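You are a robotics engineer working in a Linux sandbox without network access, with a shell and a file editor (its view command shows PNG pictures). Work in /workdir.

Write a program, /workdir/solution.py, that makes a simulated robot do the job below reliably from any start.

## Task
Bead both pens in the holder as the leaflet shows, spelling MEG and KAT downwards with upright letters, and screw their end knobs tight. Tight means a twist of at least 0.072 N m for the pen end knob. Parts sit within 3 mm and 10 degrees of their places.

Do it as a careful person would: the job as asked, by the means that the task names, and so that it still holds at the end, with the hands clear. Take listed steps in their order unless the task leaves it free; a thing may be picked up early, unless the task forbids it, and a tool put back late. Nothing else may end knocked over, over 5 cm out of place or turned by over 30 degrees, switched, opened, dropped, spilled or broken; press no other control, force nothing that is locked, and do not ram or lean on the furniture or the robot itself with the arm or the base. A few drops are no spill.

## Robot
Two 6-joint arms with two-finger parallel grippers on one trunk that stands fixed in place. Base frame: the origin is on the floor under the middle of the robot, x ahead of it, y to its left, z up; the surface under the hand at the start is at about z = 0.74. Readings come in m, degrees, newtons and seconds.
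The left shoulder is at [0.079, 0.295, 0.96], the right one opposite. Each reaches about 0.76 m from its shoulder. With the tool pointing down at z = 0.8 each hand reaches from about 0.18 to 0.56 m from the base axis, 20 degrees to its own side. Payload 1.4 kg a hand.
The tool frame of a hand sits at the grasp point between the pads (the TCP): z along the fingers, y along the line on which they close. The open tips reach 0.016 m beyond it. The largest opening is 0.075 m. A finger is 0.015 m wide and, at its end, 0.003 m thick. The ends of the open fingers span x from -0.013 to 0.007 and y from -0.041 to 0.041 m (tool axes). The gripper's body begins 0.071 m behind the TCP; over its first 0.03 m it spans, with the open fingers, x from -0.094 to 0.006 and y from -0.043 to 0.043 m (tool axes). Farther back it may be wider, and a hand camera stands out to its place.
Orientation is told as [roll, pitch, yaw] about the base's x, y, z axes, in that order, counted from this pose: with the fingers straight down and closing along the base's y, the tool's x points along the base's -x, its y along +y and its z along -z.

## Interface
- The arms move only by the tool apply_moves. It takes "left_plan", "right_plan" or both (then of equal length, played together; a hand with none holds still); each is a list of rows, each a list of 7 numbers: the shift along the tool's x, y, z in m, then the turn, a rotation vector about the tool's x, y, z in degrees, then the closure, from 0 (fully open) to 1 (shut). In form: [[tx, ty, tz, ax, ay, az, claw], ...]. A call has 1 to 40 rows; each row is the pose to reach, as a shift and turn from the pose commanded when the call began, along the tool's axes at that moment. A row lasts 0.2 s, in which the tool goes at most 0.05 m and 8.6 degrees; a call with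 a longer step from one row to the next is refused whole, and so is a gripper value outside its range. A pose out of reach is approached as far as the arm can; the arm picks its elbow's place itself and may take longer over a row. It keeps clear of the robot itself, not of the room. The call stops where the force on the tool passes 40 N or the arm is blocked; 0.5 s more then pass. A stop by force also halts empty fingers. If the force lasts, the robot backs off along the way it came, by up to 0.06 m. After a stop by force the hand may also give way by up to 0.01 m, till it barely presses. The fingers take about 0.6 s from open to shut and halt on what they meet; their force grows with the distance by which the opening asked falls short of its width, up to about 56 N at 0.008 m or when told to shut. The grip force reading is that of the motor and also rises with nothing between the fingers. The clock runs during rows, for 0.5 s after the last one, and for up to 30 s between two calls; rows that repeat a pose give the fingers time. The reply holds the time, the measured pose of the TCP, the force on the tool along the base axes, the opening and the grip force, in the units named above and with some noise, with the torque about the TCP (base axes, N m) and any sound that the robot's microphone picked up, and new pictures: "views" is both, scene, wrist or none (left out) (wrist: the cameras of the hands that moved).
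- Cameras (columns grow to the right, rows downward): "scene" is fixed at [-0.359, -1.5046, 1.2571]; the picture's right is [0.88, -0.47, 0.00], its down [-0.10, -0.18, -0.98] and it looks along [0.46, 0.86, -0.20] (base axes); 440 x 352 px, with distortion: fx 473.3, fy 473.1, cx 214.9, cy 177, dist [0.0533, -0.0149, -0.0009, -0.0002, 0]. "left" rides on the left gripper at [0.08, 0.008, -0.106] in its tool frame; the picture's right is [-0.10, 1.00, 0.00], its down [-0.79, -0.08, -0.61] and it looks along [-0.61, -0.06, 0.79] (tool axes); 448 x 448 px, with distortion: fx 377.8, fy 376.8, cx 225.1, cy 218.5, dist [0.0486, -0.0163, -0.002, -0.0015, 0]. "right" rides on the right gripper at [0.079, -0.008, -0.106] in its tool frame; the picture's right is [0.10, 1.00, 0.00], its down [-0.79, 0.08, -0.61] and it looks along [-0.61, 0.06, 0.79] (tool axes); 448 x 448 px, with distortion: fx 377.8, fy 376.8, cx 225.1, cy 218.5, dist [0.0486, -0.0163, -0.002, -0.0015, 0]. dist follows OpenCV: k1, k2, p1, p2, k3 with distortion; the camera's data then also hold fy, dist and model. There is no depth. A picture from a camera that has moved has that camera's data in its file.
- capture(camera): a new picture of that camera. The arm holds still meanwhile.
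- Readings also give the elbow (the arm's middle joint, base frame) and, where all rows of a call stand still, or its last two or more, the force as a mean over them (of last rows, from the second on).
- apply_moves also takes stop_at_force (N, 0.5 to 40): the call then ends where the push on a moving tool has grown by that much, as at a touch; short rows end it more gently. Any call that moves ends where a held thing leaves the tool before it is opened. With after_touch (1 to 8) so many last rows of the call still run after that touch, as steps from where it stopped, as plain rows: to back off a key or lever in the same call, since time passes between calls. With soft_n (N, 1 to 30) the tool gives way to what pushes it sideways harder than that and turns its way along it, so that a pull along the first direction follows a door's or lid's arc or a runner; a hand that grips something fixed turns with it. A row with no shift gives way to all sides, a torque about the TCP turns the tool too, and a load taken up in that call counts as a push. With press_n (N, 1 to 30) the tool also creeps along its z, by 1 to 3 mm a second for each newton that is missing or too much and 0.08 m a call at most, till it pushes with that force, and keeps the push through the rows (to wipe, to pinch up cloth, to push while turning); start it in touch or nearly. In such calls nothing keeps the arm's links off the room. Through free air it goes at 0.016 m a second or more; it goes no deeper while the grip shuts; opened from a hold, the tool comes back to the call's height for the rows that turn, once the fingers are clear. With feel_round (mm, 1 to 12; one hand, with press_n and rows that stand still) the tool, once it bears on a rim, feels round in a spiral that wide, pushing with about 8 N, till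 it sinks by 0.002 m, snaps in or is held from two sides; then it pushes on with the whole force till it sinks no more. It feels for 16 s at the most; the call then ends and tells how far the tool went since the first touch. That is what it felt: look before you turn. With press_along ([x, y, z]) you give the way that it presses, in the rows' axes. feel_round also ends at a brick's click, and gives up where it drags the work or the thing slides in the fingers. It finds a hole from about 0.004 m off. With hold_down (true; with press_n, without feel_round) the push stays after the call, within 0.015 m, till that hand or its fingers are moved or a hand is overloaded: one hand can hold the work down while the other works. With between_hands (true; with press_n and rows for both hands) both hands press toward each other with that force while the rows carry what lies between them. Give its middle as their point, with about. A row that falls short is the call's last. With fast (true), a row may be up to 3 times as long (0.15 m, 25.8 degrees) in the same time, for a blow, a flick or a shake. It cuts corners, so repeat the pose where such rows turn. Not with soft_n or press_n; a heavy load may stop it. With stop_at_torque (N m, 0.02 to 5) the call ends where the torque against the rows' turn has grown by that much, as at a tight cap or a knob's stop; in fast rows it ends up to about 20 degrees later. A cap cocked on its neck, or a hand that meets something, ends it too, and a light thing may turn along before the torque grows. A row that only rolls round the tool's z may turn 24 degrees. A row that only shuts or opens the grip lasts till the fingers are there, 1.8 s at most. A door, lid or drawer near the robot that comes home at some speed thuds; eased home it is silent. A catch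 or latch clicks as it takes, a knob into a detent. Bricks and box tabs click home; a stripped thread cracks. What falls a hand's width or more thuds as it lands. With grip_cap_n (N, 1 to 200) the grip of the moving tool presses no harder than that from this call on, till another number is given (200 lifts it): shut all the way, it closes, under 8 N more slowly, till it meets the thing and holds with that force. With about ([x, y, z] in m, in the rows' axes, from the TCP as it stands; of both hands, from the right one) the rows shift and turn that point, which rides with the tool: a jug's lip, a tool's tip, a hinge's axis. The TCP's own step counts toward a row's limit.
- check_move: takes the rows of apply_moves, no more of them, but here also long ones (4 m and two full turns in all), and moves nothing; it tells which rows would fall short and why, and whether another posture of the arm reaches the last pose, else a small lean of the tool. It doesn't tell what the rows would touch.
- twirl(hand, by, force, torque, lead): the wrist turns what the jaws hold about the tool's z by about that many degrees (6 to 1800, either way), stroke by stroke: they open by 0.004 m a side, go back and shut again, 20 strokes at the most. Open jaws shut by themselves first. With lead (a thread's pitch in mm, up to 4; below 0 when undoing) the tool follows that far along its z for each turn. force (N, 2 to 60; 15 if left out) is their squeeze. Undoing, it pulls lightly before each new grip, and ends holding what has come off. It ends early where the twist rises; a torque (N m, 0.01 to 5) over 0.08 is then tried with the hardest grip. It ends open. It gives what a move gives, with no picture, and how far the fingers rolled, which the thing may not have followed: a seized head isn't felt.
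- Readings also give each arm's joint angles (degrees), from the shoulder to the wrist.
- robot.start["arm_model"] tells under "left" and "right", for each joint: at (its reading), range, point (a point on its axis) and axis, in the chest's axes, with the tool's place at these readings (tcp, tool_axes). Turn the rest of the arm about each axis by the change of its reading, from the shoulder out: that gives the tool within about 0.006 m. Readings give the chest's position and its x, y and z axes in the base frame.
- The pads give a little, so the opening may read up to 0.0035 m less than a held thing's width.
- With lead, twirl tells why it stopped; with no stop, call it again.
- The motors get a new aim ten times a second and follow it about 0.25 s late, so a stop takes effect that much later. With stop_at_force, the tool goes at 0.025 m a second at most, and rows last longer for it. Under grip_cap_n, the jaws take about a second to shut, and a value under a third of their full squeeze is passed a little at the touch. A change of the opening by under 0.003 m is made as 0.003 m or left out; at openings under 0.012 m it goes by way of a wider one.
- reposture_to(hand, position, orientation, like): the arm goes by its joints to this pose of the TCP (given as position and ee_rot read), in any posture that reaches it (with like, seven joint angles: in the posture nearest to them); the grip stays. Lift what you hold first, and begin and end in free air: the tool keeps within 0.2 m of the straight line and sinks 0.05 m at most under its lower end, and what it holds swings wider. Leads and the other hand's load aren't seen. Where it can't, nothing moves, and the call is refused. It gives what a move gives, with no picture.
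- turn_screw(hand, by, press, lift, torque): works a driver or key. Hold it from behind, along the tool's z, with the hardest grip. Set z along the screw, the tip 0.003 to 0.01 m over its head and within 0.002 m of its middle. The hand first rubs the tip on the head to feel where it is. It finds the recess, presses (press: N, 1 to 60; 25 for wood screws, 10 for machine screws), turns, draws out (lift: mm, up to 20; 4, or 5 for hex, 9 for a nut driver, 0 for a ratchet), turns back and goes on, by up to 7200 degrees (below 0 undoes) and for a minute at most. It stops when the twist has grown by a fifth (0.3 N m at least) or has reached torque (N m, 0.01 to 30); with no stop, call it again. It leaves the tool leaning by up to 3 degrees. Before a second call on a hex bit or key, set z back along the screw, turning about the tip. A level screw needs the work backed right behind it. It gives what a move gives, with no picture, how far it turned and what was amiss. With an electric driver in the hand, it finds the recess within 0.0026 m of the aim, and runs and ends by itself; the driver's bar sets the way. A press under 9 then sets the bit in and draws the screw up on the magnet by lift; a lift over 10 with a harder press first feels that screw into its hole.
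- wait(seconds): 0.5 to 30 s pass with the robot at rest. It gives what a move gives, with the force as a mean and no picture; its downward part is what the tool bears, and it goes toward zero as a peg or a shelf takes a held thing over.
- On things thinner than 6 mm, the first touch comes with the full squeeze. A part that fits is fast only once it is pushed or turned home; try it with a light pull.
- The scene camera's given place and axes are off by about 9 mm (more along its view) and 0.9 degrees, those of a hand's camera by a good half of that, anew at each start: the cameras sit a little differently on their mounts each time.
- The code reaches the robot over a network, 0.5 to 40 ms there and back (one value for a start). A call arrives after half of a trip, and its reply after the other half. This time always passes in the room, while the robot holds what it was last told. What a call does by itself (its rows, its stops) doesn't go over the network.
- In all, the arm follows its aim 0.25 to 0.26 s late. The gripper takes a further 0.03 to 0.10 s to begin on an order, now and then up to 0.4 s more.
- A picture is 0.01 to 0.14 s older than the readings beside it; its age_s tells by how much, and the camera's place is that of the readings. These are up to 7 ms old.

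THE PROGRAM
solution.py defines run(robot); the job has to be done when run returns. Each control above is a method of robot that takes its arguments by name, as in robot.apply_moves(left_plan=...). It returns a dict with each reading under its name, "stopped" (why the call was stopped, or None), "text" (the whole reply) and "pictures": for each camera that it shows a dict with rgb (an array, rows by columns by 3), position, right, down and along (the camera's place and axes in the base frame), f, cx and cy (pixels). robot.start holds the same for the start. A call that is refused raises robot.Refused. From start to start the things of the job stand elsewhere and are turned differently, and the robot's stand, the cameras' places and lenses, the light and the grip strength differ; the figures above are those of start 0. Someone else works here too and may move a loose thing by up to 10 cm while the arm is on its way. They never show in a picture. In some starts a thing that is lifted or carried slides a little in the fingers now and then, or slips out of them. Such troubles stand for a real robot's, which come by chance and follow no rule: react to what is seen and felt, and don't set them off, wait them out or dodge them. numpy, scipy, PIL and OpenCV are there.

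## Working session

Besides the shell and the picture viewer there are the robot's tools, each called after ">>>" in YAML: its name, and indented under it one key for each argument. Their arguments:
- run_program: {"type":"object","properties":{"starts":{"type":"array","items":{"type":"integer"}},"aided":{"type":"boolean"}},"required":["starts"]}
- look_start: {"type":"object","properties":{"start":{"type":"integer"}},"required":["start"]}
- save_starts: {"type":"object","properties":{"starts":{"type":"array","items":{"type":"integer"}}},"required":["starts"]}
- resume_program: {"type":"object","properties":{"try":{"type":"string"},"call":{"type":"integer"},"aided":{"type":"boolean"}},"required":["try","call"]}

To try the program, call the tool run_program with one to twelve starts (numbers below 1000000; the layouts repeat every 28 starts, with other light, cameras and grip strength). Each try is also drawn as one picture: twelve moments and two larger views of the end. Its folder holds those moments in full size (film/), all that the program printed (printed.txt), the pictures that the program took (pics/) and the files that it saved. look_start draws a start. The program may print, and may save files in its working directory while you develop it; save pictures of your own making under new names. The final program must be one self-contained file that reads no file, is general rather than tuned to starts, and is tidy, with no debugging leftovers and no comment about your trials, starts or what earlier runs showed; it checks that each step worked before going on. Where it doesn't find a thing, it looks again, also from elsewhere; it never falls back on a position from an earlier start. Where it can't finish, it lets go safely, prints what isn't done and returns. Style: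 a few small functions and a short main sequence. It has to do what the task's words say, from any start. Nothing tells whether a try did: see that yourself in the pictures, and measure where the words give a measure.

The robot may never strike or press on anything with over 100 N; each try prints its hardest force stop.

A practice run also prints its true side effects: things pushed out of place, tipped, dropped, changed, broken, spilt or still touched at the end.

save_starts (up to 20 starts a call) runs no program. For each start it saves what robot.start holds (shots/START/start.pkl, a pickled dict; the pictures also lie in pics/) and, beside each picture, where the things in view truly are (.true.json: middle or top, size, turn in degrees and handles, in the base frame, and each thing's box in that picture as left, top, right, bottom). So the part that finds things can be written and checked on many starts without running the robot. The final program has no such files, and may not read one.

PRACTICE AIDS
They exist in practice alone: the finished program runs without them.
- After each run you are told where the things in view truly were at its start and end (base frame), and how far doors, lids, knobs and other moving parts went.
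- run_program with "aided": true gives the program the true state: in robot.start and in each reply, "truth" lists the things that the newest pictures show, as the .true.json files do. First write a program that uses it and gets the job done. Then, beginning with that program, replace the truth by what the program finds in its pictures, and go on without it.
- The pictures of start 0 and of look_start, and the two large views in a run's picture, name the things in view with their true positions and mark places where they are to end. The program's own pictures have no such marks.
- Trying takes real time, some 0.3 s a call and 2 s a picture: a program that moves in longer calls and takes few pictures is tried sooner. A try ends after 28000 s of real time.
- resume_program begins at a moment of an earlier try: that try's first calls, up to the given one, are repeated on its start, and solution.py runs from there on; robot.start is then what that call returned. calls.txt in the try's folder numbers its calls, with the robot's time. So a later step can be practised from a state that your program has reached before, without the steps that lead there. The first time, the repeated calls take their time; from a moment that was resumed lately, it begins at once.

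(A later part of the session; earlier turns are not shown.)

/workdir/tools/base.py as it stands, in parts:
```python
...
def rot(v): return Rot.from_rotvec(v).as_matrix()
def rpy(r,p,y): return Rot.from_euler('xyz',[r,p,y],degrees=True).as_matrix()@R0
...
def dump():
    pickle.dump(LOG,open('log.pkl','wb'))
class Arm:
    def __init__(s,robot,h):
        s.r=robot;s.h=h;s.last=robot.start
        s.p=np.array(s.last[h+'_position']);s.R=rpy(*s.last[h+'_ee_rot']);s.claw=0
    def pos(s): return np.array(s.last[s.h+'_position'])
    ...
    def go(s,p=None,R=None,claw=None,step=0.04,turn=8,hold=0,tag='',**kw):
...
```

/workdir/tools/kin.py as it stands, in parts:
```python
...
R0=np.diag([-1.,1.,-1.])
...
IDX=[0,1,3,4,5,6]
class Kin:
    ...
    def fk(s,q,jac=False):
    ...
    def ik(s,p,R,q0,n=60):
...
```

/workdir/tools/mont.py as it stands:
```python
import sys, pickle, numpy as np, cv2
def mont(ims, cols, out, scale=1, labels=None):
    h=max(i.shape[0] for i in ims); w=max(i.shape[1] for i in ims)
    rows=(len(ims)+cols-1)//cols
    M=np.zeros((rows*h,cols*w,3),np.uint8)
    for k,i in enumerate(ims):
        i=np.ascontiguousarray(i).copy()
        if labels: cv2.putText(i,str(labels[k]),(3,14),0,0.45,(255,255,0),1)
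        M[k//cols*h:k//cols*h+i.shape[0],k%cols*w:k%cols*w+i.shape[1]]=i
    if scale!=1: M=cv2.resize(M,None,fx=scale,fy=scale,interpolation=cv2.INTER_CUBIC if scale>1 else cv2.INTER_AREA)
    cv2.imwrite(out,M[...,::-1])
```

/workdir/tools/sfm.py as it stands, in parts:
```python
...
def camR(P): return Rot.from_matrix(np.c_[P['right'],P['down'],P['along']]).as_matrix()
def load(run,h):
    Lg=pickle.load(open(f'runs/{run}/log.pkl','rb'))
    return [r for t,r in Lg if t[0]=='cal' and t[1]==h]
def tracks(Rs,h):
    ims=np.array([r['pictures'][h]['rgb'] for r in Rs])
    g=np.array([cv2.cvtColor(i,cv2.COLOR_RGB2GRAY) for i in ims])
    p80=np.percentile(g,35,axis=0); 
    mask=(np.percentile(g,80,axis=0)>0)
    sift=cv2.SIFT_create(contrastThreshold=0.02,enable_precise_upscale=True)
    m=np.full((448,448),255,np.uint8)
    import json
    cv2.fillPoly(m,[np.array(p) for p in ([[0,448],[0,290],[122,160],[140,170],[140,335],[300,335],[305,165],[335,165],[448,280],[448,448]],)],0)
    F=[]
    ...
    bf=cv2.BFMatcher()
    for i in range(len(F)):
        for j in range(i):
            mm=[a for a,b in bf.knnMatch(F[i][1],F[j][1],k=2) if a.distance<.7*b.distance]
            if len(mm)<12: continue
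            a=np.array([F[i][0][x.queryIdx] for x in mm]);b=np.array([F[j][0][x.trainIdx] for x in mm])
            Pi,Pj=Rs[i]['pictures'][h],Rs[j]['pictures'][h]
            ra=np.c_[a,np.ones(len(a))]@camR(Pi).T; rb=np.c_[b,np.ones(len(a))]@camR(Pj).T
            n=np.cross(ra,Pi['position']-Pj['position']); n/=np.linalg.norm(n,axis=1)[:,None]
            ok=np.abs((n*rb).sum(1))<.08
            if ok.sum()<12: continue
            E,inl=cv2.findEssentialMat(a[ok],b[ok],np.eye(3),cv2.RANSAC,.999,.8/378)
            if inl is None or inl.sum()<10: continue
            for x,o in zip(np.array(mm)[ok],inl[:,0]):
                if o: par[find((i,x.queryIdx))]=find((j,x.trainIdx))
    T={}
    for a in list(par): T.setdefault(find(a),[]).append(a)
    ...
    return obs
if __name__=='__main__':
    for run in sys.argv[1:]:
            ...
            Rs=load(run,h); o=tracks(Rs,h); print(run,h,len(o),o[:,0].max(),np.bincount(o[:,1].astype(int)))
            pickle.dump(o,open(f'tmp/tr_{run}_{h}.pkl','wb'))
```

```bash
cd /workdir; cat > tools/ba.py <<'E'
from sfm import *
def prep(run,h,start):
    Rs=load(run,h);K=Kin(start,h)
    P0=start['pictures'][h]
    Q=[];M=[]
    for r in Rs:
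        P=r['pictures'][h];Rt=rpy(*r[h+'_ee_rot']);M.append((Rt.T@(P['position']-r[h+'_position']),Rot.from_matrix(Rt.T@camR(P))))
    t=np.mean([m[0] for m in M],0);Rm=Rot.concatenate([m[1] for m in M]).mean().as_matrix()
    out=[]
    for r in Rs:
        P=r['pictures'][h];Rt=camR(P)@Rm.T;p=(np.array(r[h+'_position'])+P['position']-Rt@t)/2
        q,e=K.ik(p,Rt,np.array(r[h+'_joint angles'])[IDX])
        _,_,J,Pt=K.fk(q,True)
        ax=J[3:].T
        # gravity torque basis
        coms=[(1,(Pt[1]+Pt[2])/2,1.2),(2,(Pt[2]+Pt[3])/2,1.0),(3,(Pt[3]+Pt[4])/2,.45),(4,Pt[5],.4),(5,p+Rt@[-.04,0,-.09],.75)]
        tau=np.array([sum(np.cross(c-Pt[j],[0,0,-9.81*m])@ax[j] for k,c,m in coms if k>=j) for j in range(6)])
        out.append(dict(q=q,pos=P['position'],R=camR(P),ax=ax,pt=Pt,tau=tau,Rt=Rt,p=p))
    return out
def apply(o,dq,mount):
    R=o['R']@rot(mount[3:]);p=o['pos']+o['R']@mount[:3]
    for j in range(5,-1,-1):
        Rj=rot(o['ax'][j]*dq[j]);R=Rj@R;p=o['pt'][j]+Rj@(p-o['pt'][j])
    return p,R
def resid(C,Rm,obs,w=None):
    k=obs[:,0].astype(int);i=obs[:,1].astype(int);n=k.max()+1
    d=np.einsum('nij,nj->ni',Rm[i],np.c_[obs[:,2:4],np.ones(len(k))]);d/=np.linalg.norm(d,axis=1)[:,None]
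    A0=np.eye(3)-d[:,:,None]*d[:,None,:]
    ww=np.ones(len(k)) if w is None else w
    for it in range(2):
        A=A0*(ww if it==0 else ww/((X[k]-C[i])**2).sum(1))[:,None,None]
        S=np.zeros((n,3,3));b=np.zeros((n,3));np.add.at(S,k,A);np.add.at(b,k,np.einsum('nij,nj->ni',A,C[i]))
        X=np.linalg.solve(S+1e-9*np.eye(3),b[...,None])[...,0]
    c=np.einsum('nji,nj->ni',Rm[i],X[k]-C[i])
    return (c[:,:2]/c[:,2:]-obs[:,2:4])*378,X
def fit(f,x0,prior,obs,its=12,w=None):
    x=x0.copy();w=np.ones(len(obs)) if w is None else w
    for it in range(its):
        r,X=resid(*f(x),obs,w);e=np.linalg.norm(r,axis=1);s=max(np.median(e),.2)
        w=1/(1+(e/(2*s))**2)**2
        r,X=resid(*f(x),obs,w)
        J=np.array([(resid(*f(x+1e-5*np.eye(len(x))[a]),obs,w)[0]-r).ravel()/1e-5 for a in range(len(x))]).T
        W=np.repeat(w,2)/s**2
        H=J.T@(J*W[:,None])+np.diag(1/prior**2)
        x=x-np.linalg.solve(H,J.T@(W*r.ravel())+(x-x0)/prior**2)
    r,X=resid(*f(x),obs,w)
    return x,np.linalg.norm(r,axis=1),X,w,np.sqrt(np.diag(np.linalg.inv(H)))
if __name__=='__main__':
  start=pickle.load(open('shots/2/start.pkl','rb'))
  for run in ['006_start2','006_start30']:
    for h in ['left','right']:
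        O=prep(run,h,start);obs=pickle.load(open(f'tmp/tr_{run}_{h}.pkl','rb'))
        print(run,h,'tau rng',np.min([o['tau'] for o in O],0),np.max([o['tau'] for o in O],0))
        def f(x):
            a=[apply(o,x[:6]+x[12:18]*o['tau']+x[18:24]*np.tanh(o['tau']/.03),x[6:12]) for o in O]
            return np.array([b[0] for b in a]),np.array([b[1] for b in a])
        for name,pr in [('off',[1e-9]*12),('comp',[.01]*6+[1e-9]*6),('comp+play',[.01]*6+[1e-9]*4+[.02]*2)]:
            prior=np.array([1e-9]+[.05]*5+[.005]*3+[.01]*3+pr)
            x,e,X,w,sd=fit(f,np.zeros(24),prior,obs,8)
            print(name,'med',np.median(e).round(3),'off',np.degrees(x[:6]),'mt',x[6:9]*1e3,np.degrees(x[9:12]),'c',np.degrees(x[12:18]),'b',np.degrees(x[18:24]))
        pickle.dump((x,w),open(f'tmp/fit_{run}_{h}.pkl','wb'))
E
cd /workdir; time PYTHONPATH=tools python3 tools/ba.py
```

```text
Traceback (most recent call last):
  File "/workdir/tools/ba.py", line 1, in <module>
    from sfm import *
  File "/workdir/tools/sfm.py", line 1, in <module>
    import sys,pickle,numpy as np,cv2,time
ModuleNotFoundError: No module named 'cv2'

real	0m0.160s
user	0m0.198s
sys	0m0.031s
```

```bash
cd /workdir; echo $PYTHONPATH; time python3 tools/ba.py
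```

```text
006_start2 left tau rng [ 0.     5.869  5.085  0.131 -0.39  -0.003] [ 0.    13.762  6.274  1.134  0.074  0.003]
off med 0.61 off [ 0.     1.423 -0.031 -3.672 -2.136 -4.015] mt [  4.666   3.237 -15.458] [ 0.436 -0.206 -0.188] c [ 0.  0. -0. -0.  0. -0.] b [ 0.  0. -0. -0.  0. -0.]
comp med 0.59 off [-0.     0.509  0.017 -2.925 -2.071 -4.007] mt [  4.475   1.81  -14.722] [ 0.124 -0.217 -0.199] c [ 0.     0.024  0.035 -0.169  0.656 -0.165] b [ 0.  0.  0. -0.  0. -0.]
comp+play med 0.589 off [ 0.     0.492  0.311 -3.268 -2.054 -4.06 ] mt [  4.195   0.284 -13.087] [ 0.188 -0.198 -0.228] c [ 0.     0.029  0.037 -0.029  0.424 -0.003] b [ 0.     0.     0.    -0.     0.11  -0.477]
006_start2 right tau rng [ 0.     4.093  4.826  0.186 -0.341 -0.004] [ 0.    13.176  6.303  1.129  0.099  0.003]
off med 0.599 off [ 0.     1.432 -0.556  1.105 -2.772 -0.029] mt [ 4.343  6.008 -2.19 ] [0.515 0.463 0.219] c [ 0.  0.  0.  0. -0.  0.] b [ 0.  0. -0.  0.  0.  0.]
comp med 0.603 off [-0.     1.315 -0.447  1.046 -2.761 -0.02 ] mt [ 4.302  5.533 -1.002] [0.62  0.459 0.203] c [ 0.     0.013 -0.018  0.203  0.271  0.216] b [ 0.  0. -0.  0.  0.  0.]
comp+play med 0.598 off [ 0.     1.135 -0.298  0.898 -2.78  -0.   ] mt [5.198 2.917 1.976] [0.496 0.386 0.123] c [ 0.     0.024 -0.001  0.431  0.424 -0.001] b [ 0.     0.    -0.     0.     0.143  0.457]
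006_start30 left tau rng [ 0.     5.924  5.068  0.137 -0.393 -0.003] [ 0.    13.762  6.283  1.133  0.075  0.003]
off med 0.554 off [-0.     1.176  0.2   -3.769 -2.109 -4.616] mt [ 2.945 -3.062  1.315] [ 0.346 -0.24  -0.024] c [ 0. -0. -0. -0.  0.  0.] b [ 0.  0.  0. -0.  0.  0.]
comp med 0.564 off [-0.     1.407  0.041 -3.851 -2.049 -4.561] mt [ 2.296 -3.984  2.503] [ 0.309 -0.222  0.018] c [ 0.    -0.005  0.034  0.04   0.45   0.285] b [ 0.  0.  0. -0.  0.  0.]
comp+play med 0.544 off [ 0.     1.407 -0.136 -3.642 -2.022 -4.547] mt [ 1.881 -4.164  2.819] [ 0.245 -0.221  0.043] c [ 0.    -0.004  0.049  0.027  0.382  0.006] b [ 0.     0.    -0.    -0.     0.071  0.843]
006_start30 right tau rng [ 0.     4.18   4.807  0.192 -0.34  -0.004] [ 0.    13.181  6.306  1.129  0.099  0.003]
off med 0.588 off [-0.     1.257 -0.322  0.961 -2.865  0.998] mt [-5.037 -4.479  1.313] [0.066 0.282 0.187] c [ 0.  0.  0.  0. -0.  0.] b [ 0.  0. -0.  0.  0.  0.]
comp med 0.58 off [ 0.     0.566 -0.386  0.875 -2.865  0.963] mt [-4.829 -2.582  1.771] [0.328 0.307 0.183] c [ 0.     0.038  0.092 -0.068 -0.082  0.113] b [ 0.  0. -0.  0.  0.  0.]
comp+play med 0.552 off [-0.     0.599 -0.261  0.7   -2.869  0.943] mt [-4.24  -4.499  3.741] [0.274 0.226 0.159] c [ 0.     0.039  0.079  0.17  -0.02   0.003] b [ 0.     0.    -0.     0.     0.102  0.306]
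real	0m11.510s
user	0m21.161s
sys	0m0.156s
```

```bash
cd /workdir; cat > tools/ba2.py <<'E'
from ba import *
start=pickle.load(open('shots/2/start.pkl','rb'))
for run in ['006_start2','006_start30']:
    for h in ['left','right']:
        O=prep(run,h,start);obs=pickle.load(open(f'tmp/tr_{run}_{h}.pkl','rb'))
        x,w=pickle.load(open(f'tmp/fit_{run}_{h}.pkl','rb'))
        def f(z):
            a=[apply(o,x[:6]+x[12:18]*o['tau']+x[18:24]*np.tanh(o['tau']/.03)+z[12+6*i:18+6*i]+z[:6],x[6:12]+z[6:12]) for i,o in enumerate(O)]
            return np.array([b[0] for b in a]),np.array([b[1] for b in a])
        prior=np.array([1e-9]+[.05]*5+[.005]*3+[.01]*3+[.004]*240)
        z,e,X,w,sd=fit(f,np.zeros(252),prior,obs,4,w)
        D=np.degrees(z[12:].reshape(-1,6));S=np.degrees(sd[12:].reshape(-1,6))
        print(run,h,np.median(e),'off',np.degrees(x[:6]+z[:6]),(x[6:9]+z[6:9])*1e3,np.degrees(x[9:12]+z[9:12]))
        print('  rms dq',D.std(0),'sd',np.median(S,0))
        Q=np.array([o['q'] for o in O]);dq=np.sign(np.diff(Q,axis=0));T=np.array([o['tau'] for o in O])
        print('  slope on direction',[(np.polyfit(dq[:,j],D[1:,j],1)[0]).round(3) for j in range(6)])
        print('  corr on direction',[np.corrcoef(dq[:,j],D[1:,j])[0,1].round(2) for j in range(6)])
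        pickle.dump((O,x,z,X),open(f'tmp/fit2_{run}_{h}.pkl','wb'))
E
time python3 tools/ba2.py
```

```text
006_start2 left 0.168835729071433 off [ 0.     0.385 -0.008 -2.934 -2.101 -3.868] [  4.437   0.994 -11.574] [ 0.161  0.047 -0.058]
  rms dq [0.086 0.062 0.084 0.058 0.085 0.083] sd [0.059 0.077 0.113 0.108 0.077 0.072]
  slope on direction [np.float64(0.001), np.float64(-0.015), np.float64(0.011), np.float64(-0.015), np.float64(-0.029), np.float64(-0.031)]
  corr on direction [np.float64(0.01), np.float64(-0.23), np.float64(0.13), np.float64(-0.25), np.float64(-0.34), np.float64(-0.36)]
006_start2 right 0.162165116010332 off [-0.     0.508  0.221  0.938 -2.97   0.115] [5.728 1.043 2.209] [0.145 0.25  0.118]
  rms dq [0.099 0.06  0.049 0.06  0.09  0.07 ] sd [0.073 0.086 0.138 0.127 0.099 0.09 ]
  slope on direction [np.float64(0.017), np.float64(-0.006), np.float64(-0.006), np.float64(0.01), np.float64(-0.014), np.float64(-0.013)]
  corr on direction [np.float64(0.17), np.float64(-0.1), np.float64(-0.12), np.float64(0.17), np.float64(-0.15), np.float64(-0.18)]
006_start30 left 0.171041460257738 off [ 0.     0.845 -0.199 -3.035 -2.151 -4.334] [ 2.113 -3.46   4.13 ] [0.231 0.011 0.196]
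  rms dq [0.094 0.075 0.077 0.104 0.093 0.081] sd [0.069 0.086 0.132 0.122 0.086 0.083]
  slope on direction [np.float64(0.003), np.float64(-0.002), np.float64(0.014), np.float64(-0.003), np.float64(-0.048), np.float64(-0.008)]
  corr on direction [np.float64(0.03), np.float64(-0.03), np.float64(0.18), np.float64(-0.03), np.float64(-0.51), np.float64(-0.09)]
006_start30 right 0.14732075341493073 off [ 0.     0.303 -0.129  0.89  -2.791  1.067] [-3.769 -5.676  3.894] [0.116 0.13  0.073]
  rms dq [0.083 0.055 0.053 0.053 0.078 0.078] sd [0.069 0.088 0.138 0.126 0.096 0.089]
  slope on direction [np.float64(0.027), np.float64(-0.033), np.float64(-0.012), np.float64(-0.011), np.float64(-0.013), np.float64(-0.018)]
  corr on direction [np.float64(0.32), np.float64(-0.6), np.float64(-0.23), np.float64(-0.2), np.float64(-0.17), np.float64(-0.23)]
real	0m19.669s
user	0m20.:00s
sys	0m0.342s
```

```bash
cd /workdir; python3 -c "import matplotlib; print(matplotlib.__version__)"; pip list 2>/dev/null | head -30; cat > tools/plot.py <<'E'
import numpy as np,cv2
def scat(x,y,title='',w=320,h=200,yl=None,line=False):
    im=np.full((h,w,3),255,np.uint8);x=np.array(x,float);y=np.array(y,float)
    if y.ndim==1:y=y[:,None]
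    yl=yl or (y.min(),y.max()+1e-9)
    X=(x-x.min())/(np.ptp(x)+1e-9)*(w-20)+10
    y0=int(h-10-(0-yl[0])/(yl[1]-yl[0])*(h-30));cv2.line(im,(0,y0),(w,y0),(200,200,200))
    for k,c in zip(range(y.shape[1]),[(255,0,0),(0,150,0),(0,0,255),(200,150,0),(200,0,200),(0,180,180)]):
        Y=h-10-(y[:,k]-yl[0])/(yl[1]-yl[0])*(h-30)
        for a,b in zip(X,Y): cv2.circle(im,(int(a),int(b)),2,c,-1)
        if line: cv2.polylines(im,[np.c_[X,Y].astype(np.int32)],False,c)
    cv2.putText(im,f'{title} x[{x.min():.3g},{x.max():.3g}] y[{yl[0]:.3g},{yl[1]:.3g}]',(2,12),0,.36,(0,0,0));cv2.rectangle(im,(0,0),(w-1,h-1),(0,0,0))
    return im
E
cat > tools/t1.py <<'E'
from ba import *
from plot import *; from mont import mont
ims=[]
for run in ['006_start2','006_start30']:
    for h in ['left','right']:
        O,x,z,X=pickle.load(open(f'tmp/fit2_{run}_{h}.pkl','rb'))
        D=z[12:].reshape(-1,6);Q=np.array([o['q'] for o in O])
        Rs=load(run,h)
        E=np.array([sum(np.cross(o['ax'][j],o['p']-o['pt'][j])*d[j] for j in range(6)) for o,d in zip(O,D)])*1e3
        print(run,h,E.std(0),[r['pictures'][h]['age_s'] for r in Rs[:8]])
        for j in range(6): ims.append(scat(Q[:,j],np.degrees(D[:,j]),f'{h} j{j}',yl=(-.3,.3)))
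mont(ims,6,'tmp/a.png')
E
python3 tools/t1.py
```

```text
006_start2 left [0.47  0.599 0.343] [0.048, 0.028, 0.034, 0.046, 0.02, 0.043, 0.022, 0.043]
006_start2 right [0.345 0.73  0.393] [0.029, 0.031, 0.021, 0.044, 0.046, 0.025, 0.037, 0.049]
006_start30 left [0.431 0.668 0.432] [0.105, 0.096, 0.114, 0.096, 0.118, 0.11, 0.112, 0.094]
006_start30 right [0.38  0.601 0.293] [0.122, 0.104, 0.118, 0.109, 0.101, 0.103, 0.118, 0.11]Traceback (most recent call last):
  File "<string>", line 1, in <module>
    import matplotlib; print(matplotlib.__version__)
    ^^^^^^^^^^^^^^^^^
ModuleNotFoundError: No module named 'matplotlib'
```

View /workdir/tmp/a.png

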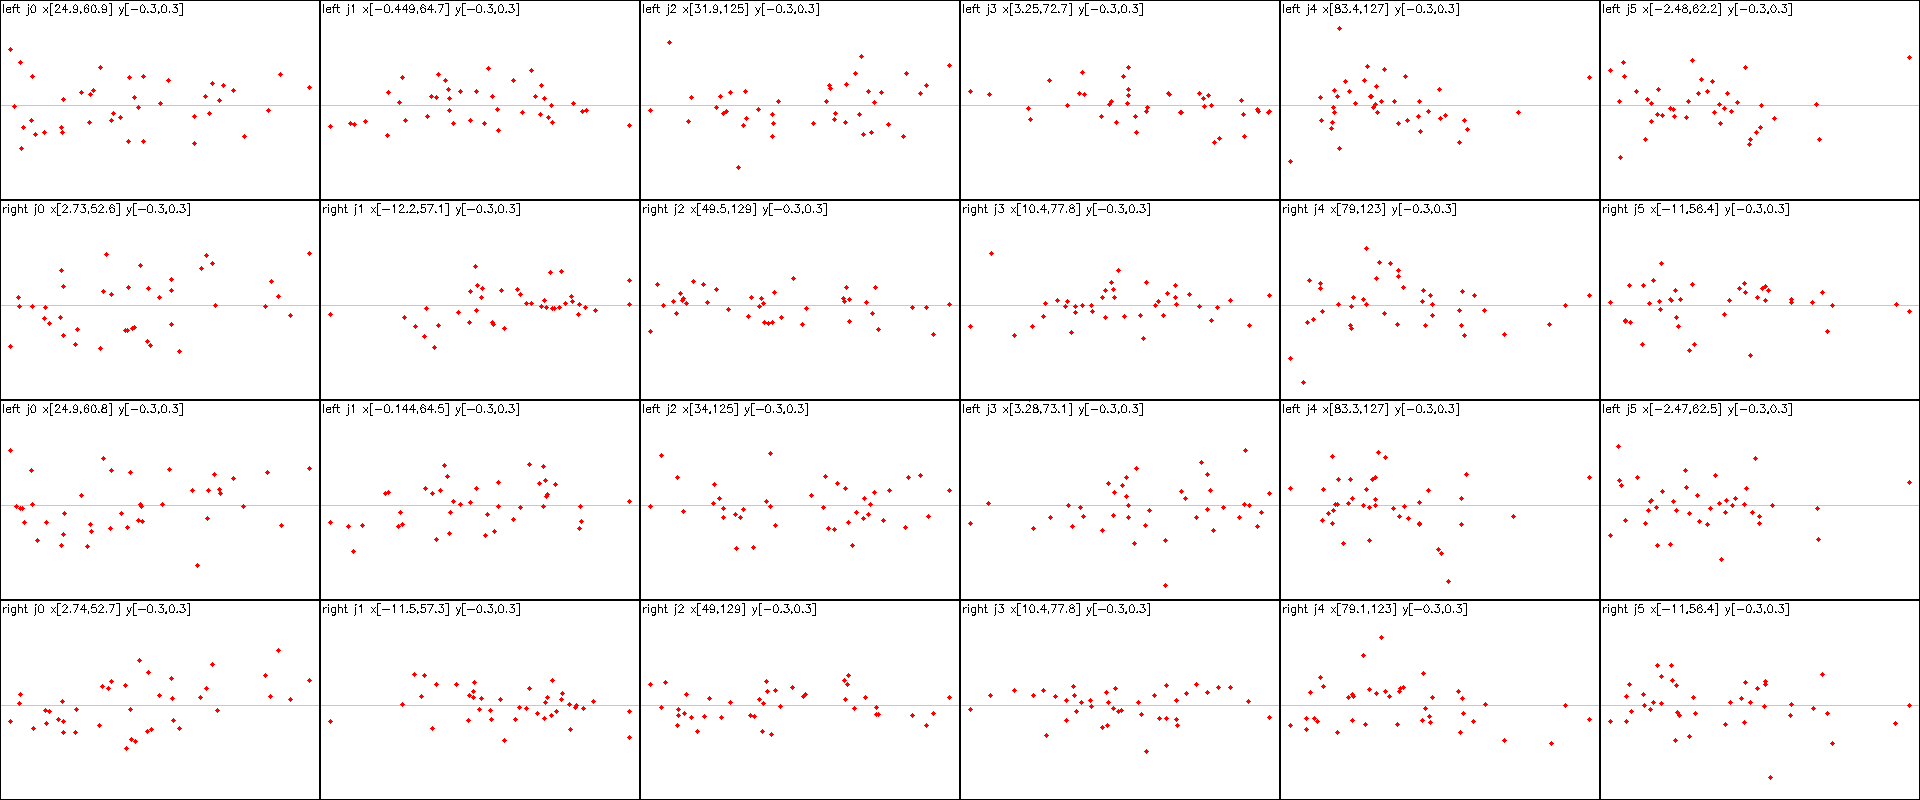

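```bash
cd /workdir
cat tools/base.py tools/kin.py > solution.py; cat >> solution.py <<'E'
def run(robot):
    L=Arm(robot,'left');Rr=Arm(robot,'right')
    L.go([0.40,0.236,0.97],rpy(0,-30,0))
    L.go([0.435,0.236,0.93],rpy(0,-50,0),views='wrist',tag='pen',hold=1)
    L.go([0.49,0.245,0.955],rpy(0,-30,0),views='wrist',tag='pen',hold=1)
    L.go([0.42,0.236,0.93],rpy(0,-30,0))
    L.go([0.44,0.236,0.84],rpy(0,-30,0),views='wrist',tag='pen',hold=1)
    L.go([0.40,0.236,0.95],rpy(0,-30,0))
    L.go([0.50,0.09,0.93],rpy(0,-10,0))
    L.go([0.52,0.09,0.82],rpy(0,-10,0),views='wrist',tag='pen',hold=1)
    L.go([0.42,0.079,0.82],rpy(0,0,0))
    L.go([0.43,0.079,0.785],rpy(0,0,0),views='wrist',tag='pen',hold=1)
    L.go([0.40,0.079,0.90],rpy(0,0,0))
    L.go([0.40,0.12,1.0],rpy(0,-45,0))
    Rr.go([0.3,-0.25,1.0],rpy(0,-30,50))
    Rr.go([0.33,-0.08,1.03],rpy(0,-50,85),views='both',tag='side',hold=1)
    L.go([0.36,0.12,1.0],rpy(0,0,0),claw=1)
    Rr.go([0.33,-0.08,1.07],rpy(0,-50,85),views='both',tag='side',hold=1)
    Rr.go([0.3,-0.25,1.0],rpy(0,-30,50))
    Rr.go([0.35,-0.35,1.0],rpy(0,-30,0))
    L.go([0.45,0.40,1.02],rpy(0,-40,10))
    L.go([0.58,0.46,0.86],rpy(0,-65,17))
    L.go([0.58,0.46,0.745],rpy(0,-65,17),stop_at_force=10,step=0.01,views='both',tag='touch')
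    dump()
E
```

```text
(no output)
```

>>> run_program:
  starts: [2]

```text
start 2: the program ran to its end; ended at 34 s after 21 calls; force stops 0; side effects: none; picture: runs/007_start2/film.png
truly, at the start (base frame, m): pink pen middle [0.533, 0.247, 0.823], turned -78.0 degrees; white round bead middle [0.407, 0.079, 0.747], turned -3.0 degrees; green letter bead middle [0.358, -0.143, 0.747], turned -148.0 degrees; yellow letter bead middle [0.619, -0.145, 0.747], turned -172.0 degrees; red letter bead middle [0.626, 0.023, 0.747], turned -123.0 degrees; white round bead middle [0.32, -0.287, 0.747], turned -116.0 degrees; teal pen middle [0.465, 0.236, 0.823], turned -78.0 degrees; black round bead middle [0.61, 0.176, 0.747], turned -89.0 degrees; blue letter bead middle [0.526, -0.268, 0.747], turned -130.0 degrees; purple letter bead middle [0.348, 0.097, 0.747], turned -104.0 degrees; orange letter bead middle [0.354, -0.213, 0.747], turned -97.0 degrees; black round bead middle [0.59, 0.008, 0.747], turned -163.0 degrees; pen end knob middle [0.453, -0.098, 0.756], turned 90.0 degrees; pen end knob middle [0.453, -0.212, 0.756], turned 90.0 degrees; pen rack middle [0.499, 0.24, 0.76], turned -78.0 degrees; brown leather cuff middle [0.53, -0.412, 0.759], turned 0.0 degrees
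truly, at the end (base frame, m): pink pen middle [0.533, 0.247, 0.823], turned -78.0 degrees; white round bead middle [0.407, 0.079, 0.747], turned -3.0 degrees; green letter bead middle [0.358, -0.143, 0.747], turned -148.0 degrees; yellow letter bead middle [0.619, -0.145, 0.747], turned -172.0 degrees; red letter bead middle [0.626, 0.023, 0.747], turned -123.0 degrees; white round bead middle [0.32, -0.287, 0.747], turned -116.0 degrees; teal pen middle [0.465, 0.236, 0.823], turned -78.0 degrees; black round bead middle [0.61, 0.176, 0.747], turned -89.0 degrees; blue letter bead middle [0.526, -0.268, 0.747], turned -130.0 degrees; purple letter bead middle [0.348, 0.097, 0.747], turned -104.0 degrees; orange letter bead middle [0.354, -0.213, 0.747], turned -97.0 degrees; black round bead middle [0.59, 0.008, 0.747], turned -163.0 degrees; pen end knob middle [0.453, -0.098, 0.756], turned 90.0 degrees; pen end knob middle [0.453, -0.212, 0.756], turned 90.0 degrees; pen rack middle [0.499, 0.24, 0.76], turned -78.0 degrees; black leather cuff middle [0.53, -0.328, 0.759], turned 0.0 degrees
rr [-0.1 -1.5 -0.3] [-0.1936  0.1997 -0.0295] F [3.5, -0.8, 0.7] w 0.075 0.0 None
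pen left t 4.1 cmd [0.49  0.245 0.955] err [-1.9 -0.4 -0.7] [ 0.1732 -0.0002  0.    ] F [-3.3, -0.5, -1.5] w 0.075 0.0 None
 left t 5.0 cmd [0.42  0.236 0.93 ] err [-1.4 -1.5 -0.1] [-0.0866  0.0003 -0.45  ] F [5.2, -1.1, 1.1] w 0.075 0.1 None
pen left t 6.4 cmd [0.44  0.236 0.84 ] err [-1.  -1.4  0.3] [ 0.0865 -0.1001 -0.0499] F [0.4, -0.5, 3.0] w 0.075 0.1 None
 left t 7.5 cmd [0.4   0.236 0.95 ] err [-0.5  0.4 -1. ] [ 0.  -0.  -0.2] F [1.1, -0.9, -2.4] w 0.075 0.1 None
 left t 9.1 cmd [0.5  0.09 0.93] err [-2.6  2.3 -0.9] [ 0.3945  0.3997 -0.0319] F [-3.5, 0.7, 0.2] w 0.075 0.0 None
pen left t 10.4 cmd [0.52 0.09 0.82] err [0.2 0.1 0.9] [ 0.1969 -0.1     0.0349] F [-0.2, -1.0, 0.3] w 0.075 0.1 None
 left t 11.6 cmd [0.42  0.079 0.82 ] err [1.4 0.9 0.2] [ 0.199  -0.3007 -0.3995] F [8.6, -4.5, -0.8] w 0.075 0.1 None
pen left t 12.6 cmd [0.43  0.079 0.785] err [1.5 0.3 2. ] [ 0.3    -0.2     0.0005] F [-7.9, 4.5, 0.8] w 0.075 0.1 None
 left t 13.7 cmd [0.4   0.079 0.9  ] err [ 2.2  0.1 -0.8] [ 0.2997 -0.1008 -0.2997] F [-2.5, 2.2, -1.5] w 0.075 0.1 None
 left t 15.4 cmd [0.4  0.12 1.  ] err [-1.6 -1.1  0.1] [-0.3536 -0.0009 -0.0536] F [3.8, -2.7, 2.7] w 0.075 0.1 None
 right t 17.5 cmd [ 0.3  -0.25  1.  ] err [-0.8 -2.4 -0.7] [ 0.0353  0.1969 -0.2002] F [2.3, 0.8, 2.2] w 0.075 0.1 None
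side right t 19.5 cmd [ 0.33 -0.08  1.03] err [ 0.  -0.1  0. ] [-0.1875  0.1464 -0.247 ] F [-2.1, -0.8, 0.3] w 0.075 0.0 None
 left t 21.2 cmd [0.36 0.12 1.  ] err [-0.6 -0.5  0.5] [ 0.0005 -0.3     0.2   ] F [-6.0, 2.7, -3.2] w 0.0 35.7 None
side right t 22.3 cmd [ 0.33 -0.08  1.07] err [ 0.5 -0.6  0. ] [-0.1218 -0.2478 -0.2062] F [-2.2, -0.4, -1.9] w 0.075 0.1 None
 right t 24.1 cmd [ 0.3  -0.25  1.  ] err [ 0.3 -0.5  0.4] [-0.   0.   0.1] F [3.0, 0.5, 2.2] w 0.075 0.1 None
 right t 26.0 cmd [ 0.35 -0.35  1.  ] err [-0.4 -0.1  0.7] [0.0862 0.3002 0.2498] F [-3.6, 1.9, -3.6] w 0.075 0.1 None
 left t 28.1 cmd [0.45 0.4  1.02] err [-0.6  0.8 -0.2] [-0.1687  0.0711  0.3716] F [-2.5, -0.8, -0.3] w 0.0 35.4 None
 left t 30.0 cmd [0.58 0.46 0.86] err [ 0.  -0.4 -1. ] [ 0.1051  0.2403 -0.2378] F [-2.0, -0.9, 2.9] w 0.0 36.0 None
touch left t 34.3 cmd [0.58  0.46  0.745] err [-0.6 -0.1 29.3] [0.1987 0.3728 0.0336] F [0.9, 0.1, 1.6] w 0.0 36.1 stopped in row 10 (left hand): the force on the tool changed by as much as was asked; the commanded pose now lies on the row's line, as far along as the tool got
```

```bash
cd /workdir; python3 - <<'E'
import sys,pickle; sys.path.insert(0,'tools')
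from mont import *
Lg=pickle.load(open('runs/007_start2/log.pkl','rb'))
ims=[p['rgb'][::-1,::-1] if c!='scene' else p['rgb'] for t,r in Lg for c,p in r.get('pictures',{}).items()]
print(len(ims))
def z(i,x,y,s): return cv2.resize(ims[i][y-s:y+s,x-s:x+s],(448,448),interpolation=cv2.INTER_CUBIC)
mont([z(0,235,250,80),z(1,235,280,100),z(2,235,250,120),z(3,235,300,140),z(4,235,290,80),ims[5],ims[7],ims[9]],4,'tmp/a.png',labels=list(range(20)))
mont([ims[6],ims[8]],2,'tmp/b.png',scale=1.5)
E
```

```text
11
```

View /workdir/tmp/a.png

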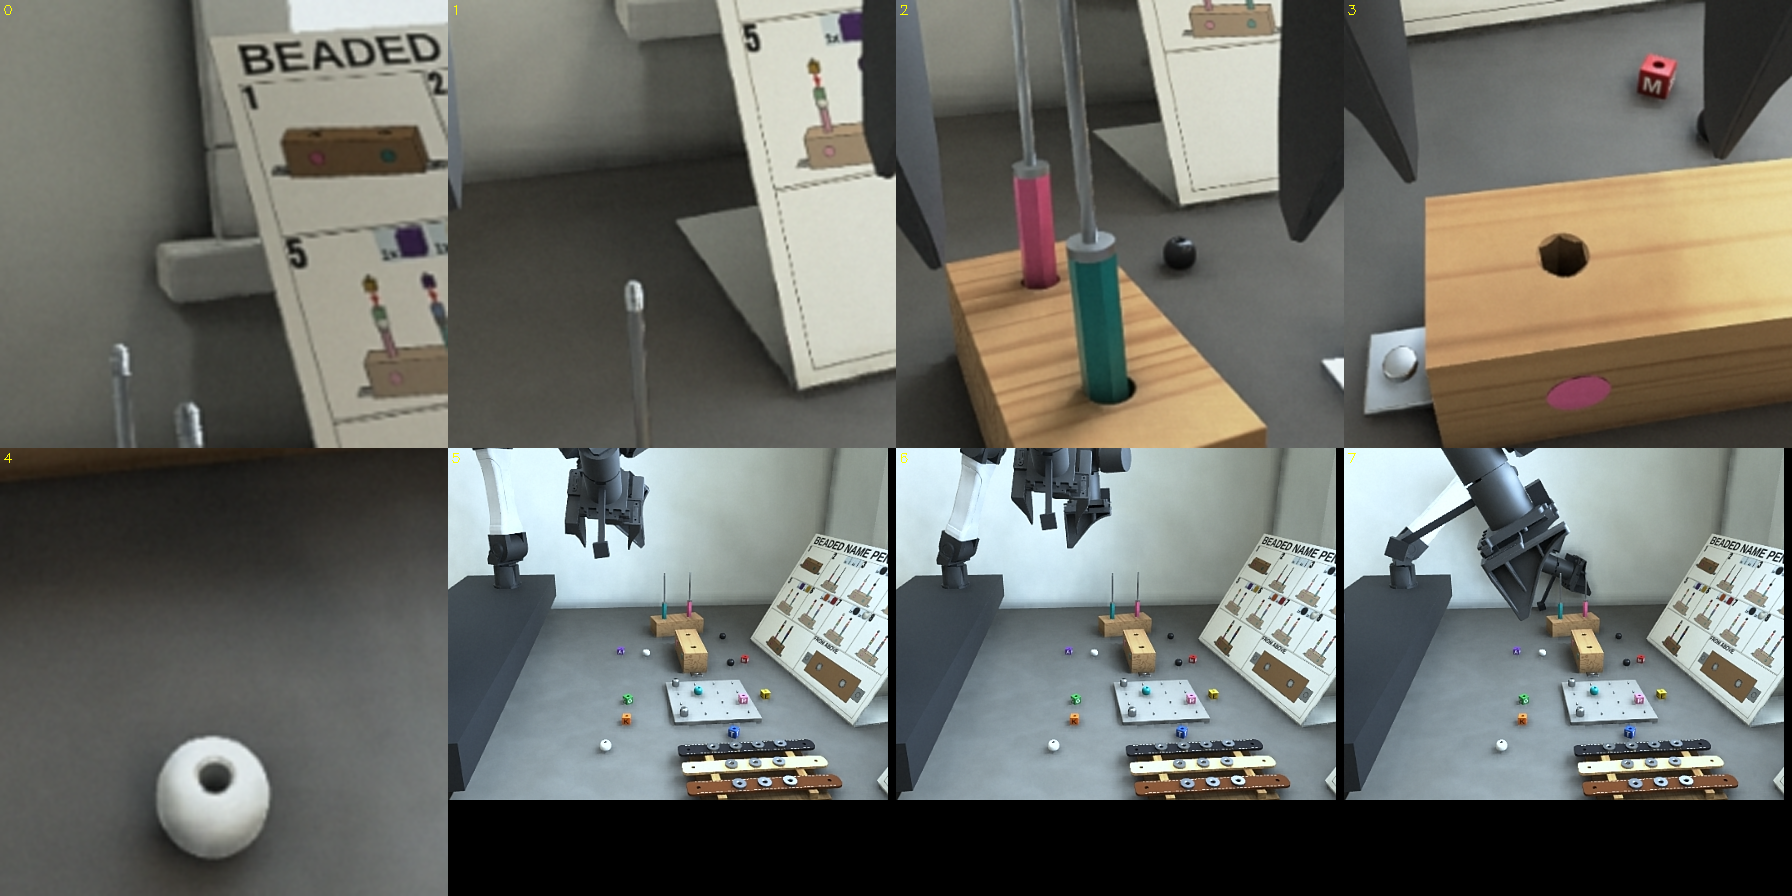

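View /workdir/tmp/b.png

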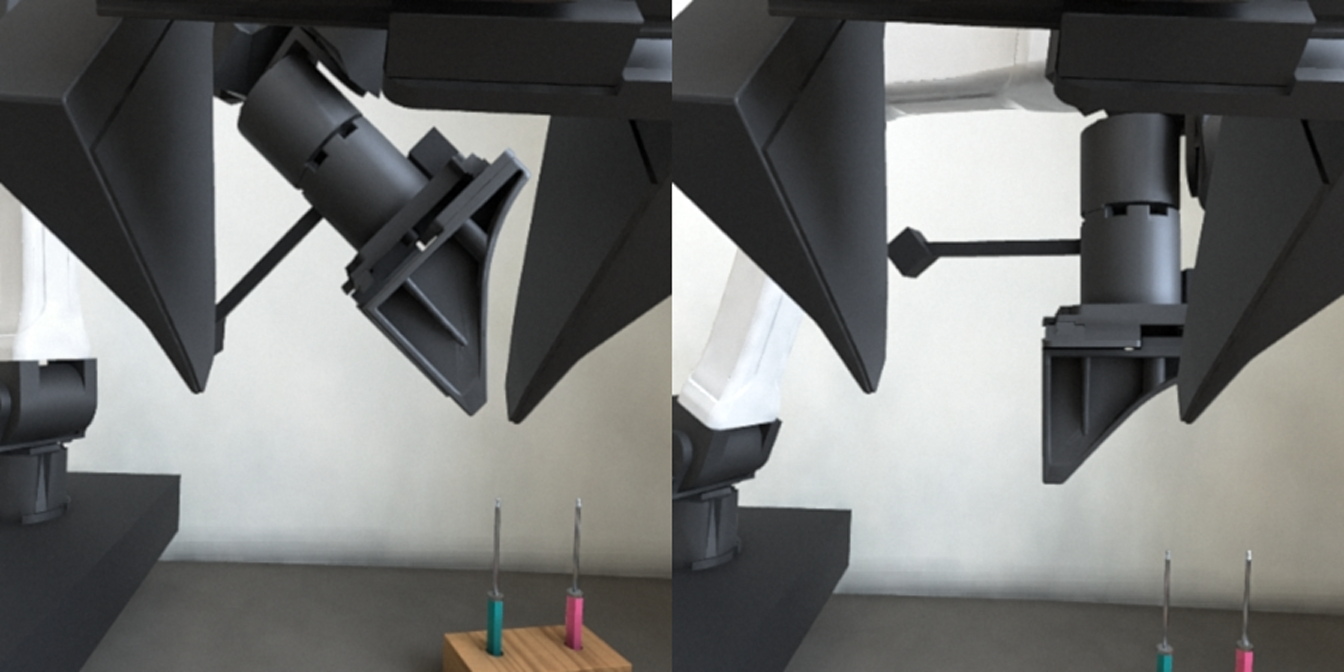

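```bash
cd /workdir; cat > tools/t2.py <<'E'
from ba import *
import sfm,ba
start=pickle.load(open('shots/2/start.pkl','rb'))
Lg=pickle.load(open('runs/007_start2/log.pkl','rb'))
r=Lg[-1][1]
ba.load=lambda run,h:[r]
O=prep('x','left',start)[0]
_,x,z,X=pickle.load(open('tmp/fit2_006_start2_left.pkl','rb'))
p,R=apply(O,x[:6]+x[12:18]*O['tau']+x[18:24]*np.tanh(O['tau']/.03)+z[:6],x[6:12]+z[6:12]);print(p,R[:,2])
p,R=apply(O,x[:6]+x[12:18]*O['tau']+x[18:24]*np.tanh(O['tau']/.03)+z[:6],0*x[6:12]);print(p,R[:,2])
print(np.sort(X[:,2])[:40])
E
python3 tools/t2.py
```

```text
[0.446 0.439 0.746] [0.957 0.157 0.243]
[0.458 0.436 0.747] [0.957 0.156 0.246]
[0.7   0.708 0.725 0.726 0.728 0.728 0.729 0.73  0.731 0.731 0.732 0.732 0.733 0.733 0.733 0.733 0.733 0.733 0.733 0.733 0.734 0.734 0.734 0.734 0.734 0.734 0.735 0.735 0.735 0.735 0.735 0.735 0.736
 0.736 0.736 0.736 0.736 0.736 0.736 0.736]
```

```bash
cd /workdir
cat > tools/t3.py <<'E'
import sys,pickle; sys.path.insert(0,'tools')
from kin import *
from scipy.optimize import least_squares
np.set_printoptions(precision=5,suppress=True)
Lg=pickle.load(open('runs/006_start2/log.pkl','rb'))+pickle.load(open('runs/006_start30/log.pkl','rb'))
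def fk(q,s,x):
    a=np.radians(np.array(q)[IDX]-[0,0,90,90,90,0])*[-s,1,1,1,s,s]
    Rz=rot([0,0,a[0]]);Ry=lambda t:rot([0,t,0])
    R=Rz@Ry(a[1:4].sum())@rot([a[4],0,0])@rot([0,0,a[5]])@R0
    return np.array([x[0],x[1]*s,x[2]])+Rz@([x[3],0,0]+Ry(a[1])@[0,0,x[4]]+Ry(a[1]+a[2])@[x[5],0,x[6]]+Ry(a[1:4].sum())@[0,0,-x[7]])+R@[x[8],0,x[9]]
def res(x): return np.concatenate([fk(r[t[1]+'_joint angles'],1 if t[1]=='left' else -1,x)-r[t[1]+'_position'] for t,r in Lg])
x0=np.array([.06,.3,.96,.02,.264,.245,.06,.0741,.044,.1663])
print(res(x0).std(),res(x0).reshape(-1,3).mean(0))
o=least_squares(res,x0);print(o.x,o.fun.std())
E
python3 tools/t3.py
```

```text
0.00026501660020398463 [ 0.00005 -0.00002 -0.00007]
[0.05999 0.29997 0.95994 0.01994 0.26405 0.24516 0.06    0.07367 0.04409
 0.16653] 0.00025851743606406397
```

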